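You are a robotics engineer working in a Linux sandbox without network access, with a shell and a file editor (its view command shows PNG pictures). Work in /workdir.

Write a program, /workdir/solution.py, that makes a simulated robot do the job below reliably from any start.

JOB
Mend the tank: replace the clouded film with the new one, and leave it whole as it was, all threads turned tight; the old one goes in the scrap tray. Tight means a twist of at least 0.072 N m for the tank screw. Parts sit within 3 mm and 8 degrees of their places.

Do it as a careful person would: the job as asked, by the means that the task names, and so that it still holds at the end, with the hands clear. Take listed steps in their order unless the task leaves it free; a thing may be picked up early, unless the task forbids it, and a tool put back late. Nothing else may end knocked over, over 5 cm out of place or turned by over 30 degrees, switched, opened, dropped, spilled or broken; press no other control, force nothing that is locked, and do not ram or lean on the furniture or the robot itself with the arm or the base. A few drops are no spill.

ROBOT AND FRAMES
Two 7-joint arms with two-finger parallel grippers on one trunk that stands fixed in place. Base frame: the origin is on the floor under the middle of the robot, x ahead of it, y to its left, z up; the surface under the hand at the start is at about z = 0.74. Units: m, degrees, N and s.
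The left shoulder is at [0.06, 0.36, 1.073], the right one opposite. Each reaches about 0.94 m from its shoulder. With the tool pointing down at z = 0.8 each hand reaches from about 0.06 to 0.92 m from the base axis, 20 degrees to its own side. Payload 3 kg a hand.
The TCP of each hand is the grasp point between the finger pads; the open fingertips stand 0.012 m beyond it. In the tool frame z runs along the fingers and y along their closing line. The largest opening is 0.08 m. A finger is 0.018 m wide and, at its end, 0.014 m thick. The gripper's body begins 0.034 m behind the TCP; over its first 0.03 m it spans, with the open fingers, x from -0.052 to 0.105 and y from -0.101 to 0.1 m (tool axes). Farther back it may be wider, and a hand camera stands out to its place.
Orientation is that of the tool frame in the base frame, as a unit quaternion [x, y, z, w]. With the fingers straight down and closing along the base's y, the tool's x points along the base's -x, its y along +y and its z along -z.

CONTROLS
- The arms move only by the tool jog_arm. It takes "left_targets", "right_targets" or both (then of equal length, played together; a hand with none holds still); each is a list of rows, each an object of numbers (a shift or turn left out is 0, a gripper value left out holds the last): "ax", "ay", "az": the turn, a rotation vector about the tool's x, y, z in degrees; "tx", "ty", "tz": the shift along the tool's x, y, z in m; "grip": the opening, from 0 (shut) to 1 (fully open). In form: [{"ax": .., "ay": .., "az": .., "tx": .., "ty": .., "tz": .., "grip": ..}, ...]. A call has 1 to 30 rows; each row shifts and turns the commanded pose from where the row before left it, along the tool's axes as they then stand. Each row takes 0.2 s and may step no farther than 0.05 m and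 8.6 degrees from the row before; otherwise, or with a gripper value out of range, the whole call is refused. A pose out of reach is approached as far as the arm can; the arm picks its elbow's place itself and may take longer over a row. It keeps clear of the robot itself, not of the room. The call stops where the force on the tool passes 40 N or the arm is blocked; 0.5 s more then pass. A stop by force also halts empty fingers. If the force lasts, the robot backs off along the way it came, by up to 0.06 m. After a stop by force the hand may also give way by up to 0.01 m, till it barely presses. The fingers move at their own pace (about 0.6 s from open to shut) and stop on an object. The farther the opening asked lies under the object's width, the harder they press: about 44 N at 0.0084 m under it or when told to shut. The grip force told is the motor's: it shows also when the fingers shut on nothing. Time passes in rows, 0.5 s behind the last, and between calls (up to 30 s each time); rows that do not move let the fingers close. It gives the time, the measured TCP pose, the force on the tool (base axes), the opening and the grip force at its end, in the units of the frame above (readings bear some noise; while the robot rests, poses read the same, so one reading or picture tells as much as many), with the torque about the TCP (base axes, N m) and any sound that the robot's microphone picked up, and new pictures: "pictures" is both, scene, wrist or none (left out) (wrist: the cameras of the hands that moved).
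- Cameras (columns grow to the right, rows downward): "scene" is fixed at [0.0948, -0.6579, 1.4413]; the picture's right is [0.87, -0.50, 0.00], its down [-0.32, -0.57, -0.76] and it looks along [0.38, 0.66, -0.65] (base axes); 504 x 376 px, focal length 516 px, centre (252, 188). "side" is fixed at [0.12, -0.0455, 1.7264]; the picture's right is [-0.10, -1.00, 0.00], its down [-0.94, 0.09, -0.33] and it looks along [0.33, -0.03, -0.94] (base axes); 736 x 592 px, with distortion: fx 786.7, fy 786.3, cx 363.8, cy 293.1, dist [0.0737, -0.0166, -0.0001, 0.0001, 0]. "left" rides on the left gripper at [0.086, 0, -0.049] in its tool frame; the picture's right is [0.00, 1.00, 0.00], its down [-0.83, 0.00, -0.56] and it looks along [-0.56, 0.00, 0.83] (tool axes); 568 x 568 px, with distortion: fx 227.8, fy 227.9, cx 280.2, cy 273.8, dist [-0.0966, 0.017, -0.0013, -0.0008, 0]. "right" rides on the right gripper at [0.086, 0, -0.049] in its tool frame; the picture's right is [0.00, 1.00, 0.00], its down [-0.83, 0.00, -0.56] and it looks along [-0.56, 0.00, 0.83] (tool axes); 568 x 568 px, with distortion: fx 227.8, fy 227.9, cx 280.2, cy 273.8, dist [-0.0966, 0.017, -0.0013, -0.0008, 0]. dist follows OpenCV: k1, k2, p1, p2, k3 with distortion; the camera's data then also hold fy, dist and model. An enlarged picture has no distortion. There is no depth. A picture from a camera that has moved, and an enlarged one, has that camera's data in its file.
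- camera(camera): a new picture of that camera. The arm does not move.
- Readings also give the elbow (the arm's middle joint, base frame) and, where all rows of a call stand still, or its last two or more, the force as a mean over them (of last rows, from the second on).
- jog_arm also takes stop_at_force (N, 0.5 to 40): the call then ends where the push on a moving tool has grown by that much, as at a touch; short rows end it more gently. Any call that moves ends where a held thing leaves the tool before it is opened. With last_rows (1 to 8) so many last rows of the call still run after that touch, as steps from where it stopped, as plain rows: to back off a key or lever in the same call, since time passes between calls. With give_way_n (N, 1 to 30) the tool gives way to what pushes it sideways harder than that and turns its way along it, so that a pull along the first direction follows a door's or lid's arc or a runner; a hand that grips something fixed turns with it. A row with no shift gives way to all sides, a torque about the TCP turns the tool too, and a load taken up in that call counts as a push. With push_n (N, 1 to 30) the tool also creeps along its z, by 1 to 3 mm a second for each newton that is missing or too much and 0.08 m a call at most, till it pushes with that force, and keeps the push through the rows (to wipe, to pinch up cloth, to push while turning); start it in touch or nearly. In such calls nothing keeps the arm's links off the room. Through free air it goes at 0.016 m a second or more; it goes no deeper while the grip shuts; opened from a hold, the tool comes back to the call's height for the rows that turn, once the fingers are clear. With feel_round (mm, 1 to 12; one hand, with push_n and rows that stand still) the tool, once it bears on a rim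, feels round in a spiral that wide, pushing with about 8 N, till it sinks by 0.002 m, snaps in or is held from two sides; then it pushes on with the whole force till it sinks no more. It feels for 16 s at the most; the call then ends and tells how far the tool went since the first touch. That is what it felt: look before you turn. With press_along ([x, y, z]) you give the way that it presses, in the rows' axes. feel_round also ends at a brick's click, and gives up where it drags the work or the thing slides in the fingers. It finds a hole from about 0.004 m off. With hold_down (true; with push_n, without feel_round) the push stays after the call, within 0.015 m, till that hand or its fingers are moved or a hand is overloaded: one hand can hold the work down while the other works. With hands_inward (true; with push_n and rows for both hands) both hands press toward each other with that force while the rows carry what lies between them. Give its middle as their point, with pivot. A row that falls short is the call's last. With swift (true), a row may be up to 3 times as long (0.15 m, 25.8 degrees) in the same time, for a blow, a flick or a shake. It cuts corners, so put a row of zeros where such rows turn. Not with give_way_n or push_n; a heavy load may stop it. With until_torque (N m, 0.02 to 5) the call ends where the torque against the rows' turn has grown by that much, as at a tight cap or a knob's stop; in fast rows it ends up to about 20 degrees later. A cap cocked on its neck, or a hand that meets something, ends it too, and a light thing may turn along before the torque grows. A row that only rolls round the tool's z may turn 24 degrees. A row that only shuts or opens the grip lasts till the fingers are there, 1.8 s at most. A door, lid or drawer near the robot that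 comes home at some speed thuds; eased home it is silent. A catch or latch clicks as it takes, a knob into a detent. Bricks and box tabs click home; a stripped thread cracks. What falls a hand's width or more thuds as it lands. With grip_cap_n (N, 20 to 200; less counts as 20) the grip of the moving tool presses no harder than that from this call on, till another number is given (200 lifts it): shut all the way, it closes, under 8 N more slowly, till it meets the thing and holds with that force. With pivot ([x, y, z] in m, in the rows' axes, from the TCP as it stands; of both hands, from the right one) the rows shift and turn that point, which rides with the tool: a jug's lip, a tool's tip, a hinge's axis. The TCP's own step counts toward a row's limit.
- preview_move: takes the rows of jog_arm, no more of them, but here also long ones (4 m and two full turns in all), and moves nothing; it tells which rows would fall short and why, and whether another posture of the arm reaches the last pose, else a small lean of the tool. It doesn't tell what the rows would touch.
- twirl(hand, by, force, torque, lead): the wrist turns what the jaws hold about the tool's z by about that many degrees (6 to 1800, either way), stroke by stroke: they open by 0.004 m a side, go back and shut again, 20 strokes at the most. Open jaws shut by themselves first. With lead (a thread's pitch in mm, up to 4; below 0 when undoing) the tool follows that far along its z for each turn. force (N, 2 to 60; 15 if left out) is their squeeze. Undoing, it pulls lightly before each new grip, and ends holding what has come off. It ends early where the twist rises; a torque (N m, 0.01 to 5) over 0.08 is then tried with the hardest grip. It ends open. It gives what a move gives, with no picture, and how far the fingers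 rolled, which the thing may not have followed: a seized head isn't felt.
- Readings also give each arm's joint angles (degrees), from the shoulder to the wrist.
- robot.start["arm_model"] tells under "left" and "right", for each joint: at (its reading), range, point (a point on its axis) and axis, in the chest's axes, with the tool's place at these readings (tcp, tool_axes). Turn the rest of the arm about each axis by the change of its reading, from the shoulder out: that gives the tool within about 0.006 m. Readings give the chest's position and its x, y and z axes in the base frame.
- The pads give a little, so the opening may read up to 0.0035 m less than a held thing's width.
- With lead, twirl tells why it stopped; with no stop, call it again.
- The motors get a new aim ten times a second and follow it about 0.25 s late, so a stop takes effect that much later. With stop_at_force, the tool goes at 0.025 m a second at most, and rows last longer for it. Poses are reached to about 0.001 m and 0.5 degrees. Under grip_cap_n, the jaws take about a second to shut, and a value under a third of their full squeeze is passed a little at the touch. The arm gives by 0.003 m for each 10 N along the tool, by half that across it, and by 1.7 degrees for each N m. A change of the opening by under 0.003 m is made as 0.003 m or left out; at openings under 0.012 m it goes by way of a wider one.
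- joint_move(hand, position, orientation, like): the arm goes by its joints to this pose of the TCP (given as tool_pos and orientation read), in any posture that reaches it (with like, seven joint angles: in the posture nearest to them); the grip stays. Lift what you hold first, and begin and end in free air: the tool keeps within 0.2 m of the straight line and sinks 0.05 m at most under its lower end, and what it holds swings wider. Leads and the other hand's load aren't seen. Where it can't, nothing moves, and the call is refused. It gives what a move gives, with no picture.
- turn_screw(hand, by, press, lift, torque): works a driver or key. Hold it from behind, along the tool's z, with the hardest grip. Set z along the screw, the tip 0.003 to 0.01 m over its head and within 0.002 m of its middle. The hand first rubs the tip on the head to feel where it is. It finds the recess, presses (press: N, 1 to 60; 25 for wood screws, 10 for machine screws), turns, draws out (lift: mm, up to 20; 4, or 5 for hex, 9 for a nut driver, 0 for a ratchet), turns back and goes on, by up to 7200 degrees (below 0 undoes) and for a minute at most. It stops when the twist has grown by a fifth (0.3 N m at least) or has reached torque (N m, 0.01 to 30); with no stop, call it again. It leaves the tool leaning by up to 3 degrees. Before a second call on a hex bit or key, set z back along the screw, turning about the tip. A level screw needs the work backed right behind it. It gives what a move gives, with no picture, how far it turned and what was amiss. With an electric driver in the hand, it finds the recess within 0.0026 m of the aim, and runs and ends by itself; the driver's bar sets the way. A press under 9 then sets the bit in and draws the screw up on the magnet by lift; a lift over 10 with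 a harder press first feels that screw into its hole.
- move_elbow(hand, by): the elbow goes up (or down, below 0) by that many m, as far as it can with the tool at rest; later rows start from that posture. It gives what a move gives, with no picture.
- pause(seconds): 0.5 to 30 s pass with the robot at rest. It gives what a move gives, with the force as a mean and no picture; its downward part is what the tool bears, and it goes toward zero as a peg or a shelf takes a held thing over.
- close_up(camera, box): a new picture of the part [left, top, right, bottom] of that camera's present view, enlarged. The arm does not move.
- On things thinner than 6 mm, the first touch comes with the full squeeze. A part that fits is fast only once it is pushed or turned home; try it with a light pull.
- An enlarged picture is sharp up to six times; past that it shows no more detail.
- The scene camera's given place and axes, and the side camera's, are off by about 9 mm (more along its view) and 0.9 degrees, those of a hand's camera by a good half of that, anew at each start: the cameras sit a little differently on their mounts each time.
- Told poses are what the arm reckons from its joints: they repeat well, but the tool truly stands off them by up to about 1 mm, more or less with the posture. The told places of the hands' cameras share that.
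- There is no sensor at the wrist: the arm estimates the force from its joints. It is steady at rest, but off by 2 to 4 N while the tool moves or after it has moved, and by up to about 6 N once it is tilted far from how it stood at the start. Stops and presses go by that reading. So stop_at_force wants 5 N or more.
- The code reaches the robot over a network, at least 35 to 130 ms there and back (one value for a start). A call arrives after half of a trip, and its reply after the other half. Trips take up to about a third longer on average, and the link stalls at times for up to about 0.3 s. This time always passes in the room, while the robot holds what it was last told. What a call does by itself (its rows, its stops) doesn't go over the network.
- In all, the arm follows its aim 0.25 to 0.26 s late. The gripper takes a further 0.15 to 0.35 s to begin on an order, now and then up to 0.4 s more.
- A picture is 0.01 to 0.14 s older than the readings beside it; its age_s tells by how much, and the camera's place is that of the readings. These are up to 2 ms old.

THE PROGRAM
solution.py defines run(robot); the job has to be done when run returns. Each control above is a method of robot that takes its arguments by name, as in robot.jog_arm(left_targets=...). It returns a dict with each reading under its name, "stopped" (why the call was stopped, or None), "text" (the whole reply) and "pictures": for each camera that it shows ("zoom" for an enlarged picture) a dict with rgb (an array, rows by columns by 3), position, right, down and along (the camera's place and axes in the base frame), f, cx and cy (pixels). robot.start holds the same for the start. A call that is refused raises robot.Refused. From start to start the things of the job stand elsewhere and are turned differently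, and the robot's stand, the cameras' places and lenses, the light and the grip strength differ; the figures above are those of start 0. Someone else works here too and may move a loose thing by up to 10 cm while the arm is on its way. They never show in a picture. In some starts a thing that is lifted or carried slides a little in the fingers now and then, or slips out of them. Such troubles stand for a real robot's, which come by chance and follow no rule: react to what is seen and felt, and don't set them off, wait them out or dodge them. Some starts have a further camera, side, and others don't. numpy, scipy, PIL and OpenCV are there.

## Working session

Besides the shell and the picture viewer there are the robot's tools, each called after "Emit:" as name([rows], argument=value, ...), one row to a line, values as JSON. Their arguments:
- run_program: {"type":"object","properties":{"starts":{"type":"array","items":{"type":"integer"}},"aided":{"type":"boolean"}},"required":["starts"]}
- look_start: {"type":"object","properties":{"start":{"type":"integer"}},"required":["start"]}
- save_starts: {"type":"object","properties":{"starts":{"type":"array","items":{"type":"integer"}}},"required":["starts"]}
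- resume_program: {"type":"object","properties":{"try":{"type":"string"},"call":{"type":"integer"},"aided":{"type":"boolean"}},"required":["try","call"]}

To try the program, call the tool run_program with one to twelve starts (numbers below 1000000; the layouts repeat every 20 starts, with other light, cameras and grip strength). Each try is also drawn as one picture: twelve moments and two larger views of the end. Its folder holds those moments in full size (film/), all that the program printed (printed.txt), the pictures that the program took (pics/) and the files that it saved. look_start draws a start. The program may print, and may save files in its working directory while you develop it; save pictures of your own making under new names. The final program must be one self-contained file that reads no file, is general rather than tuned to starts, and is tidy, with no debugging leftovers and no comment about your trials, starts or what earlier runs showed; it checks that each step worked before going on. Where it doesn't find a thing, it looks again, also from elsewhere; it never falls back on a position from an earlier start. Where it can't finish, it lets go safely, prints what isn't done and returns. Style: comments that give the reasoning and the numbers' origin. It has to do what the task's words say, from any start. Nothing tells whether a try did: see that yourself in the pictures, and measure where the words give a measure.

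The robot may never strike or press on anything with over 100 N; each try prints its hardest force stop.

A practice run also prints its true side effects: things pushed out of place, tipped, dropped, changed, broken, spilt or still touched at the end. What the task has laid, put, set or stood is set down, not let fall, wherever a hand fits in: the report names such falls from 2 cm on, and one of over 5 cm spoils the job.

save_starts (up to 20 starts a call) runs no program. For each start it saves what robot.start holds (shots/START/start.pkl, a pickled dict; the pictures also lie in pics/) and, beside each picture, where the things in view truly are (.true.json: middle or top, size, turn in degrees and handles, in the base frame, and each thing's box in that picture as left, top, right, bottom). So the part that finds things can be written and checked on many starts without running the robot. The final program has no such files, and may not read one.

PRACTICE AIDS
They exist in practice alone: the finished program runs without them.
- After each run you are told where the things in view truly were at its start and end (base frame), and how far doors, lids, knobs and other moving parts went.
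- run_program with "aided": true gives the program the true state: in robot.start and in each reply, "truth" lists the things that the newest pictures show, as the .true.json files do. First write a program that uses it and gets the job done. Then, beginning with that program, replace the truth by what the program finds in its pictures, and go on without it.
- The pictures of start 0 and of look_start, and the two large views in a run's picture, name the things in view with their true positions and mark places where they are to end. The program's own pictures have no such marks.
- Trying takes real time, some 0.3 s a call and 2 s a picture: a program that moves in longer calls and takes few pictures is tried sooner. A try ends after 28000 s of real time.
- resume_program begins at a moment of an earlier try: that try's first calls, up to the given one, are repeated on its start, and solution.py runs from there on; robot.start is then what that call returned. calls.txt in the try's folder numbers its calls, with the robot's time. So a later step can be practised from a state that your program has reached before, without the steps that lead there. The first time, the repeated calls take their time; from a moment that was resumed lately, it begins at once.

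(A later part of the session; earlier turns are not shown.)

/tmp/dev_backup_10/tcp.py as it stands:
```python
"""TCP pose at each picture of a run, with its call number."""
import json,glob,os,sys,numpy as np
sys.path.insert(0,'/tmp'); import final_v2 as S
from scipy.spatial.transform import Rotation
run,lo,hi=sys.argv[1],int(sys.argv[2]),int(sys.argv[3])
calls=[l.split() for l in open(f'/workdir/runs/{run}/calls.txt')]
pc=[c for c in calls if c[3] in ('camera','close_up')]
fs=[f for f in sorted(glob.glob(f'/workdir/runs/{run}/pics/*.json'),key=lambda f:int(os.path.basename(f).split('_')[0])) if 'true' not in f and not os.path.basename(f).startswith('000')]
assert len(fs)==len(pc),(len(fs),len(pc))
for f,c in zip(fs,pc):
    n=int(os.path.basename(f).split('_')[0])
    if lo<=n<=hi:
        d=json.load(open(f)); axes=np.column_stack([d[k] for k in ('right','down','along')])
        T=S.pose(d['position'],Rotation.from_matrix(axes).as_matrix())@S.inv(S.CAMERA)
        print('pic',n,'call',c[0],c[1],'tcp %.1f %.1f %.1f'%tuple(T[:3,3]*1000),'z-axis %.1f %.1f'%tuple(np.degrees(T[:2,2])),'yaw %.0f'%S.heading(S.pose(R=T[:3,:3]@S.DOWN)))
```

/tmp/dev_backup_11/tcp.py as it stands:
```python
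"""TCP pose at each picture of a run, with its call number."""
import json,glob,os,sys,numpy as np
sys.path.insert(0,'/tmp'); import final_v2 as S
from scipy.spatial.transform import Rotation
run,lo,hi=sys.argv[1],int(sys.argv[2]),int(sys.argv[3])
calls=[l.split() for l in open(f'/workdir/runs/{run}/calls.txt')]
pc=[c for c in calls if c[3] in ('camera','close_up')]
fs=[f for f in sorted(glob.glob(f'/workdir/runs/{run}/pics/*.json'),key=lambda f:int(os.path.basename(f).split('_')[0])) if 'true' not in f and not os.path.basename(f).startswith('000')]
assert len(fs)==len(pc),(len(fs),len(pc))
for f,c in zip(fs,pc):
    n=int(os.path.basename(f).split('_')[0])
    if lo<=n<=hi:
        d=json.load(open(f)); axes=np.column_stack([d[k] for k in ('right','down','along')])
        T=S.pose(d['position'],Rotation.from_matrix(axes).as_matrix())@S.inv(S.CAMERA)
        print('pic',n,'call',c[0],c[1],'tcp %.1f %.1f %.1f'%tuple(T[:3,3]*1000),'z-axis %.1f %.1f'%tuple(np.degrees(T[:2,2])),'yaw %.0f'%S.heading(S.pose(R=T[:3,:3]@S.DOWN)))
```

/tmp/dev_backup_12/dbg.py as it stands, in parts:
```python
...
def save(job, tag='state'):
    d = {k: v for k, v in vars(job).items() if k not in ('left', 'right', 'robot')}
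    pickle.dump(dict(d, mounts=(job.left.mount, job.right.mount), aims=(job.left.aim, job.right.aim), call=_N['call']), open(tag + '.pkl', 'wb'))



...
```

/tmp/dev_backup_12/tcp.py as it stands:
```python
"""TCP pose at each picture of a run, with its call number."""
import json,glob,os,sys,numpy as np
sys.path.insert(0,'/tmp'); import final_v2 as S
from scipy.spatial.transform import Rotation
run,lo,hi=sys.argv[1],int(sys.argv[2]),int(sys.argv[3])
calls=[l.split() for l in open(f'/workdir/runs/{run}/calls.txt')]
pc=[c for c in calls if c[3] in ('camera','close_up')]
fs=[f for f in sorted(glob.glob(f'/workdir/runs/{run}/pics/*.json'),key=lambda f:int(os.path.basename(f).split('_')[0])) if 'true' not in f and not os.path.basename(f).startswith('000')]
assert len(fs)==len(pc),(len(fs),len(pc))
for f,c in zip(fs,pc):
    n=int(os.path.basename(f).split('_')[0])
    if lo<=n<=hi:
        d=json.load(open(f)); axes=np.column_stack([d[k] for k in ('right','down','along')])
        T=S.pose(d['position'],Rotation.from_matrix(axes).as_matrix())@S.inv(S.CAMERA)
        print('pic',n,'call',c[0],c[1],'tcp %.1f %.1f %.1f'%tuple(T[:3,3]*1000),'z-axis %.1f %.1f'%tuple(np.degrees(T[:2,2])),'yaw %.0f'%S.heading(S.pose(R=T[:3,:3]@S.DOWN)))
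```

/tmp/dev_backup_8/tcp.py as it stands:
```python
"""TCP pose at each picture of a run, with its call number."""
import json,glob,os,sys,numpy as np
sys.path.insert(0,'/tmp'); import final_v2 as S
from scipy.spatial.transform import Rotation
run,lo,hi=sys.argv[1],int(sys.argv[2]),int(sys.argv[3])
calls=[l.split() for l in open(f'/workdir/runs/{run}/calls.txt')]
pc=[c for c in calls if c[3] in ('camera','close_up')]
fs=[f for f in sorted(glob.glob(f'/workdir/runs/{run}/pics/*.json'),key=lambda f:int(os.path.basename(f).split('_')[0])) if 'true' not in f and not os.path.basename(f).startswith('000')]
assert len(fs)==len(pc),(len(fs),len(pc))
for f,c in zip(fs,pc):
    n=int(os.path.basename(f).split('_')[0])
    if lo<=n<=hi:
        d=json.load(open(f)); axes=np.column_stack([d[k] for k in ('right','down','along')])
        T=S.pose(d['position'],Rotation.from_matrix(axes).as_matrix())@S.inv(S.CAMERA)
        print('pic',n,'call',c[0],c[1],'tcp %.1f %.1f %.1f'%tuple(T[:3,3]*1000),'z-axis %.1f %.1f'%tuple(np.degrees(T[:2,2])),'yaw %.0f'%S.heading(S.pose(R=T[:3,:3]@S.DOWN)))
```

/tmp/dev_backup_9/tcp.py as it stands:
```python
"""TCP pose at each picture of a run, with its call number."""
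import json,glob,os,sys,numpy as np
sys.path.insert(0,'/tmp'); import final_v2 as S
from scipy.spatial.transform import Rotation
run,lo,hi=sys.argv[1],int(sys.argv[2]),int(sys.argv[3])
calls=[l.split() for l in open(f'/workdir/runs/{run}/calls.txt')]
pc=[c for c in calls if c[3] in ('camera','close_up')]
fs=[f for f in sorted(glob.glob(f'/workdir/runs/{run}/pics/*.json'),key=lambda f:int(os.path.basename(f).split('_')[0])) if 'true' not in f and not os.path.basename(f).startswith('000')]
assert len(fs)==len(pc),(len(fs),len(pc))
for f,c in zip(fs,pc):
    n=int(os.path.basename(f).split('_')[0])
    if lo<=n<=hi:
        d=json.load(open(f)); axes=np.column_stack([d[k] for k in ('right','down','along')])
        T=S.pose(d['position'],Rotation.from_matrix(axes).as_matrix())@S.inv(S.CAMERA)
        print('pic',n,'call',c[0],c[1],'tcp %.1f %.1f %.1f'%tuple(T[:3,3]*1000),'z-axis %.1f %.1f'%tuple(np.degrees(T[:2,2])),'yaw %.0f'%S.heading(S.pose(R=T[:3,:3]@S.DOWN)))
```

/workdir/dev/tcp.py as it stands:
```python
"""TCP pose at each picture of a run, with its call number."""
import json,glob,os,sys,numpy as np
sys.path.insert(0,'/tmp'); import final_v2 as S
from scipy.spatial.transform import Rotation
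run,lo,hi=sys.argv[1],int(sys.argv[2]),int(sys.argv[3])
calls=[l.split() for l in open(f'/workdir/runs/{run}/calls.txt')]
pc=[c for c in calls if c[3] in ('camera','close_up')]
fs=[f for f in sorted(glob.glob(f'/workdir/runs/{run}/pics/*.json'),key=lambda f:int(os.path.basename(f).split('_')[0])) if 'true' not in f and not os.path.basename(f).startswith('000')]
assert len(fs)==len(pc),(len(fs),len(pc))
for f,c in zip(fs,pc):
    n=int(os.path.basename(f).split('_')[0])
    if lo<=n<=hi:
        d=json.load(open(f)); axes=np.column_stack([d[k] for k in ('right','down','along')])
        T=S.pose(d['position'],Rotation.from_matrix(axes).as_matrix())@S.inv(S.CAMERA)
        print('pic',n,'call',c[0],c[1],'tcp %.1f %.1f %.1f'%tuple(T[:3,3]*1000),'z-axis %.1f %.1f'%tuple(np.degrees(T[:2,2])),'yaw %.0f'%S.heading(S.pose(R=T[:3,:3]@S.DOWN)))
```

```bash
cd /workdir; cmp solution.py runs/063_start223/solution.py && cmp solution.py /tmp/final_v4.py && echo same; python dev/tcp.py 063_start219 0 2000 | awk '$4>=108 && $4<=175' ; python dev/tcp.py 063_start219 0 2000 | awk '$4>=335 && $4<=410'; ls runs/063_start219/film
```

```text
same
pic 155 call 121 367.8 tcp 484.5 25.5 817.7 z-axis 0.2 0.4 yaw -90
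pic 161 call 127 374.8 tcp 484.7 25.5 812.3 z-axis -0.2 -0.1 yaw -90
pic 165 call 130 382.5 tcp 339.6 6.1 813.0 z-axis -0.3 -0.0 yaw -90
pic 169 call 134 387.6 tcp 340.1 6.4 764.1 z-axis 0.2 0.2 yaw -90
pic 173 call 138 390.7 tcp 339.7 6.8 788.3 z-axis 0.2 0.2 yaw -90
pic 176 call 141 393.4 tcp 340.3 56.2 800.2 z-axis -0.2 -0.0 yaw -80
pic 178 call 143 394.7 tcp 340.3 56.2 800.2 z-axis -0.2 -0.0 yaw -80
pic 181 call 146 398.0 tcp 433.5 -44.0 800.2 z-axis 0.1 -0.1 yaw -80
pic 183 call 148 399.3 tcp 433.5 -44.0 800.2 z-axis 0.1 -0.1 yaw -80
pic 186 call 151 402.4 tcp 435.0 57.3 799.8 z-axis 0.1 -0.1 yaw -80
pic 189 call 153 403.7 tcp 435.0 57.3 799.7 z-axis 0.1 -0.1 yaw -80
pic 192 call 156 407.0 tcp 339.8 -42.9 799.4 z-axis 0.1 -0.1 yaw -80
pic 194 call 158 408.4 tcp 339.8 -42.9 799.4 z-axis 0.1 -0.1 yaw -80
pic 198 call 162 416.4 tcp 501.1 -172.9 971.4 z-axis 0.2 -0.1 yaw 0
pic 200 call 164 418.0 tcp 501.1 -172.9 971.4 z-axis 0.2 -0.1 yaw 0
pic 204 call 168 423.9 tcp 531.6 -73.1 813.4 z-axis 0.0 -0.1 yaw -90
pic 211 call 174 431.2 tcp 532.7 -72.0 811.9 z-axis 0.0 -0.3 yaw -90
pic 383 call 339 639.2 tcp 345.4 189.6 801.4 z-axis 0.1 -0.1 yaw -80
pic 386 call 342 643.1 tcp 484.5 27.1 818.0 z-axis 0.1 -0.0 yaw -90
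pic 390 call 346 647.7 tcp 340.6 6.0 788.6 z-axis 0.2 -0.0 yaw -90
pic 397 call 352 656.4 tcp 340.2 6.3 813.4 z-axis -0.0 -0.1 yaw -90
pic 399 call 354 657.7 tcp 340.2 6.3 813.4 z-axis -0.0 -0.1 yaw -90
pic 403 call 358 660.9 tcp 340.8 5.8 853.0 z-axis -0.0 -0.1 yaw -90
pic 406 call 361 664.0 tcp 484.2 26.2 818.7 z-axis 0.2 -0.0 yaw -90
pic 410 call 365 668.2 tcp 340.5 6.5 789.0 z-axis 0.2 -0.0 yaw -90
pic 416 call 371 677.1 tcp 340.5 6.5 812.0 z-axis 0.1 -0.0 yaw -90
pic 419 call 374 684.9 tcp 484.5 25.7 811.2 z-axis 0.1 -0.0 yaw -90
pic 424 call 378 689.5 tcp 484.1 26.0 793.0 z-axis 0.3 -0.1 yaw -90
pic 428 call 382 692.8 tcp 483.9 25.6 816.9 z-axis 0.3 -0.1 yaw -90
pic 431 call 385 695.5 tcp 485.0 76.1 829.1 z-axis 0.1 -0.0 yaw -80
pic 433 call 387 696.9 tcp 485.0 76.1 829.1 z-axis 0.1 -0.0 yaw -80
pic 436 call 390 701.3 tcp 346.6 291.4 801.8 z-axis 0.1 -0.1 yaw -80
pic 438 call 392 702.5 tcp 346.6 291.3 801.8 z-axis 0.1 -0.1 yaw -80
pic 446 call 400 714.0 tcp 484.4 75.7 817.2 z-axis 0.0 -0.1 yaw -80
pic 449 call 403 717.1 tcp 484.3 75.8 810.9 z-axis 2.8 1.6 yaw -80
00_0s.png
01_48s.png
02_89s.png
03_153s.png
04_229s.png
05_326s.png
06_450s.png
07_618s.png
08_802s.png
09_1004s.png
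10_1177s.png
11_1322s.png
```

View /workdir/runs/063_start219/film.png

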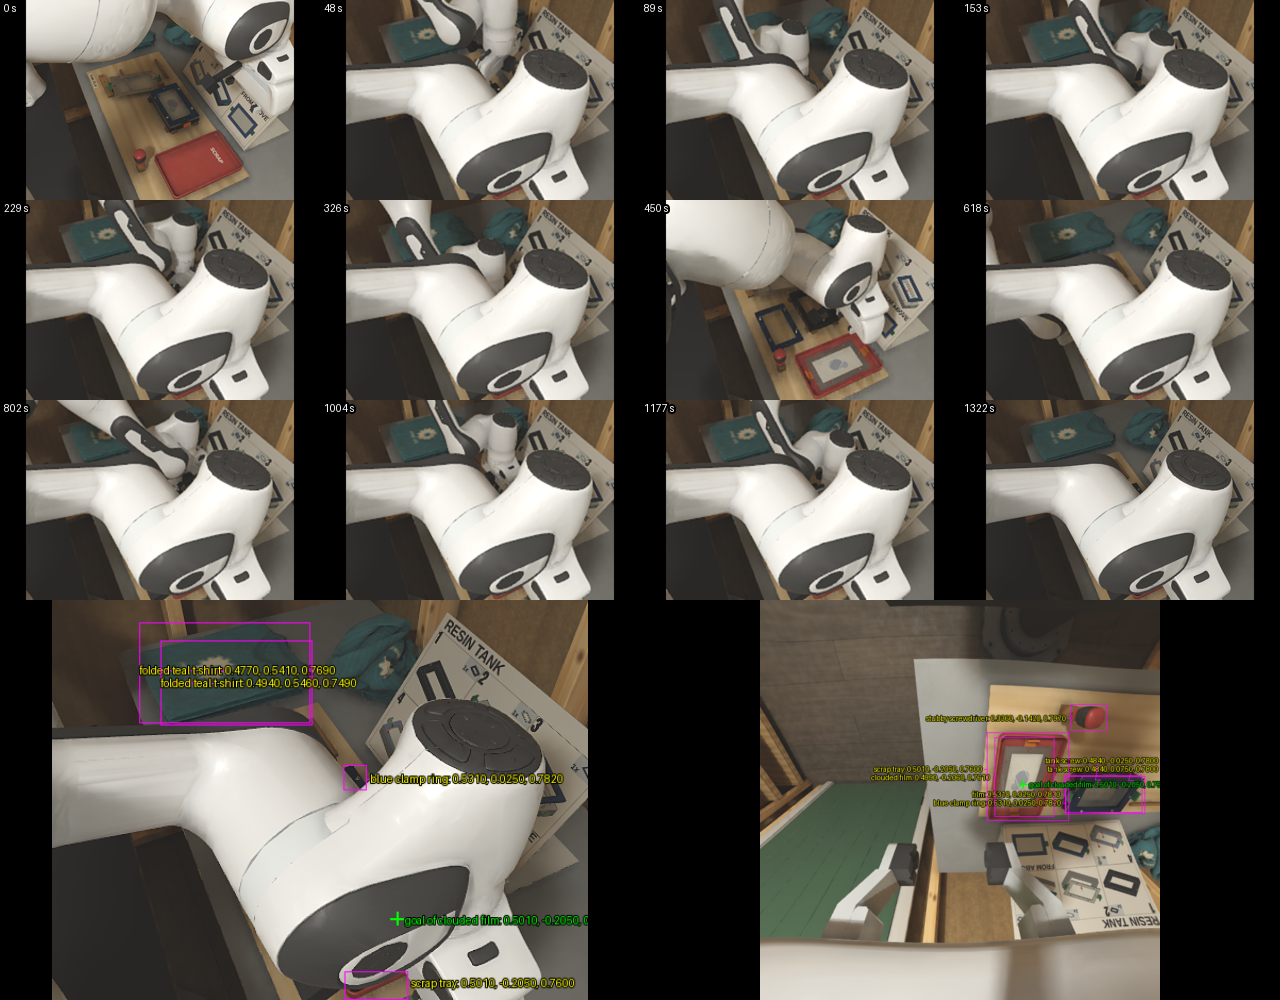

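```bash
cd /workdir; cmp solution.py /tmp/final_v4.py && echo "same as final_v4"; wc -l solution.py; python3 -m py_compile solution.py && echo compiles; echo "--- leftovers?"; grep -nE "truth|open\(|pickle|imwrite|imread|\.save\(|np\.load|TODO|debug|trial" solution.py; echo "--- runs"; ls -d runs/063* ; echo "--- 219"; cat runs/063_start219/printed.txt | head -60; ls runs/063_start219/pics | grep -E "^39[0-9]|^40[0-9]"
```

```text
same as final_v4
1707 solution.py
compiles
--- leftovers?
--- runs
runs/063_start212
runs/063_start213
runs/063_start214
runs/063_start215
runs/063_start216
runs/063_start217
runs/063_start218
runs/063_start219
runs/063_start220
runs/063_start221
runs/063_start222
runs/063_start223
--- 219
the clamp ring is not seen in the hand; looking again
The tank is mended.
390_zoom.json
390_zoom.png
397_zoom.json
397_zoom.png
399_zoom.json
399_zoom.png
403_zoom.json
403_zoom.png
406_zoom.json
406_zoom.png
```

```bash
cd /workdir; cmp solution.py /tmp/final_v4.py && echo "same as final_v4"; echo "--- calls near the event"; grep -nE "^ *(39[0-9]|40[0-9]|41[0-2])\b" runs/063_start219/calls.txt | cut -c1-220; echo "--- stops"; grep -niE "force|stop" runs/063_start219/calls.txt | cut -c1-200 | tail -20; echo "--- printed"; for d in runs/063_start*; do echo "$d: $(tr '\n' '|' < $d/printed.txt)"; done
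```

```text
same as final_v4
--- calls near the event
390:390 701.3 s close_up
391:391 702.4 s pause
392:392 702.5 s close_up
393:393 703.9 s jog_arm
394:394 704.6 s jog_arm
395:395 706.6 s jog_arm
396:396 707.8 s jog_arm
397:397 709.2 s jog_arm
398:398 712.8 s jog_arm
399:399 713.9 s pause
400:400 714.0 s close_up
401:401 715.9 s jog_arm
402:402 717.0 s pause
403:403 717.1 s close_up
404:404 718.7 s jog_arm
405:405 720.3 s jog_arm
406:406 722.5 s jog_arm
407:407 724.9 s jog_arm
408:408 727.1 s jog_arm
409:409 729.5 s jog_arm
410:410 731.9 s jog_arm
411:411 734.3 s jog_arm
412:412 736.7 s jog_arm
--- stops
--- printed
runs/063_start212: The tank is mended.|
runs/063_start213: The tank is mended.|
runs/063_start214: a screw does not come loose; trying again|The tank is mended.|
runs/063_start215: The tank is mended.|
runs/063_start216: The tank is mended.|
runs/063_start217: The tank is mended.|
runs/063_start218: The tank is mended.|
runs/063_start219: the clamp ring is not seen in the hand; looking again|The tank is mended.|
runs/063_start220: The tank is mended.|
runs/063_start221: the clamp ring slipped or was held back; looking again|The tank is mended.|
runs/063_start222: the new film slipped or was held back; looking again|The tank is mended.|
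runs/063_start223: The tank is mended.|
```

View /workdir/runs/063_start219/pics/397_zoom.png

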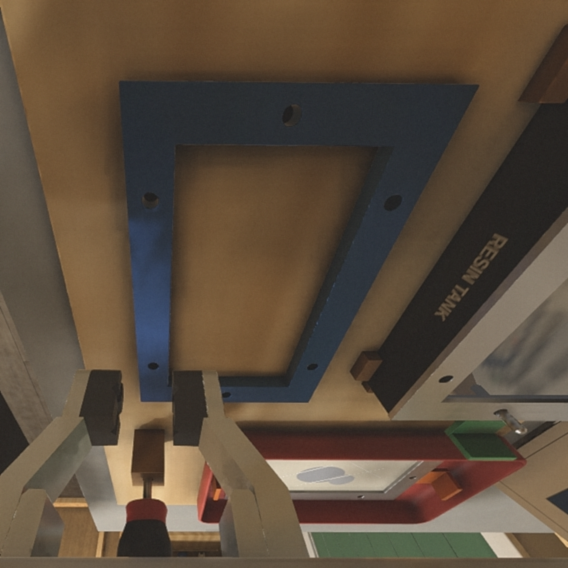

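View /workdir/runs/063_start219/pics/399_zoom.png

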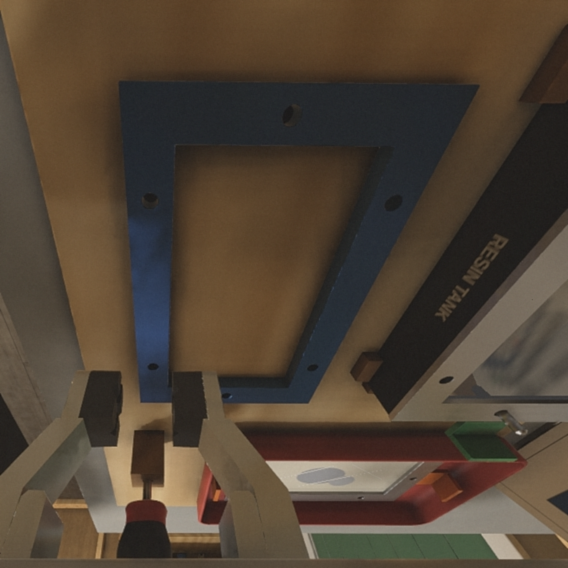

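```bash
cd /workdir; ls runs/063_start219; ls runs/063_start219/pics | grep png | awk -F_ '$1>=360 && $1<=450' | tr '\n' ' '; echo; sed -n 365,435p runs/063_start219/calls.txt | grep -n close_up | tr '\n' ';'; echo; grep -n "is not seen in the hand" solution.py
python3 - <<'E'
import glob,os
from PIL import Image, ImageDraw
fs=[f for f in sorted(glob.glob('/workdir/runs/063_start219/pics/*.png')) if 370<=int(os.path.basename(f).split('_')[0])<=440][:16]
W=400
m=Image.new('RGB',(W*4,W*((len(fs)+3)//4)))
for i,f in enumerate(fs):
    im=Image.open(f).convert('RGB').resize((W,W)); ImageDraw.Draw(im).text((5,5),os.path.basename(f),fill=(255,255,0)); m.paste(im,(W*(i%4),W*(i//4)))
m.save('/tmp/m219.png')
E
```

```text
calls.txt
film
film.png
pics
printed.txt
solution.py
360_zoom.png 363_zoom.png 366_zoom.png 374_zoom.png 377_zoom.png 383_zoom.png 386_zoom.png 390_zoom.png 397_zoom.png 399_zoom.png 403_zoom.png 406_zoom.png 410_zoom.png 416_zoom.png 419_zoom.png 424_zoom.png 428_zoom.png 431_zoom.png 433_zoom.png 436_zoom.png 438_zoom.png 446_zoom.png 449_zoom.png 
1:365 668.2 s close_up;7:371 677.1 s close_up;10:374 684.9 s close_up;14:378 689.5 s close_up;18:382 692.8 s close_up;21:385 695.5 s close_up;23:387 696.9 s close_up;26:390 701.3 s close_up;28:392 702.5 s close_up;36:400 714.0 s close_up;39:403 717.1 s close_up;55:419 745.9 s close_up;58:422 749.2 s close_up;60:424 750.5 s close_up;63:427 755.4 s close_up;65:429 756.7 s close_up;
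1102:        raise Trouble(f'the {part.name} is not seen in the hand')
```

View /tmp/m219.png

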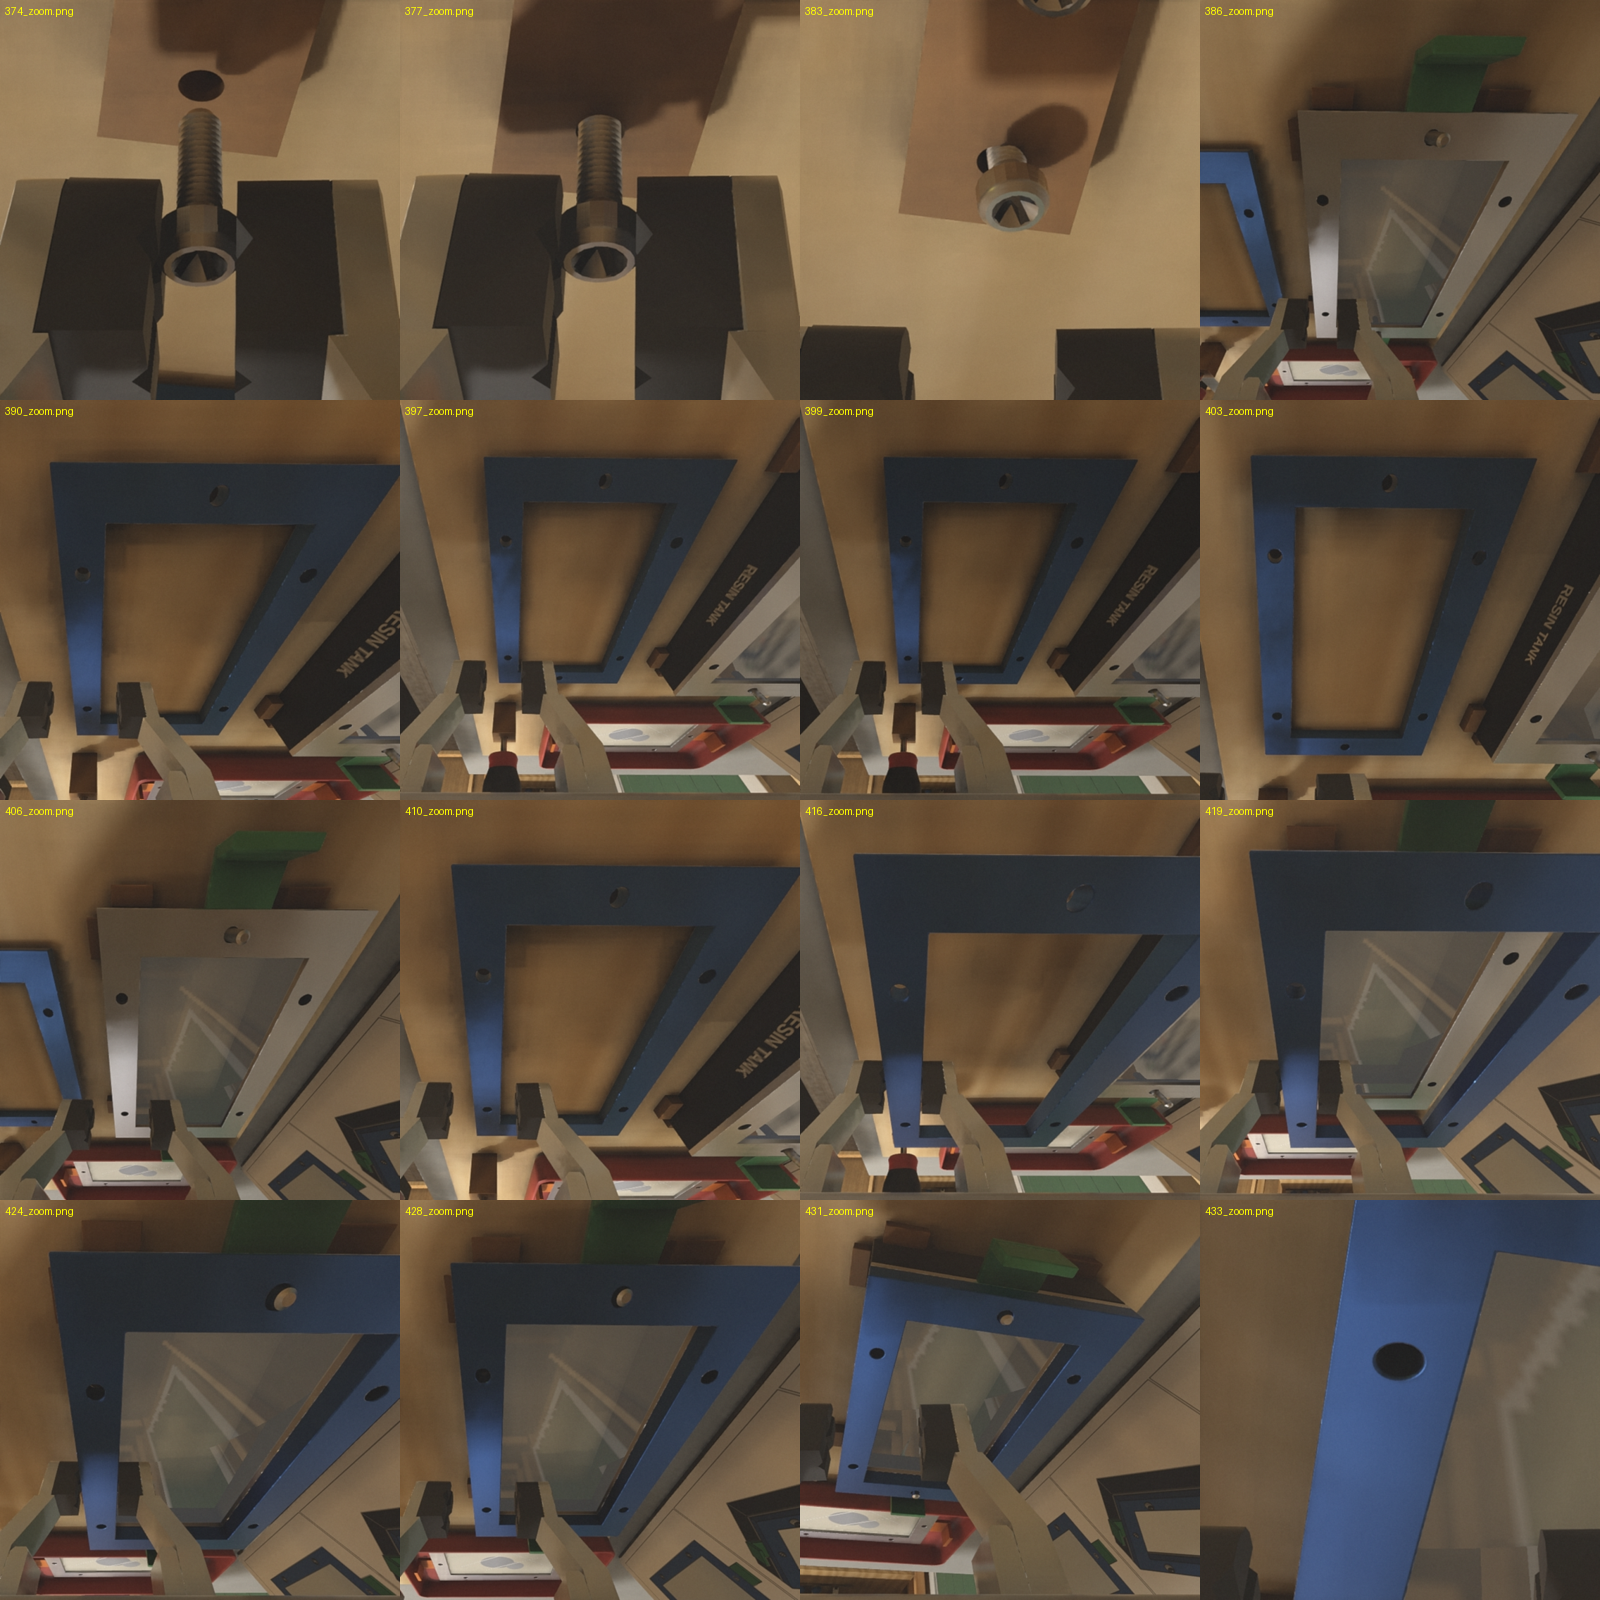

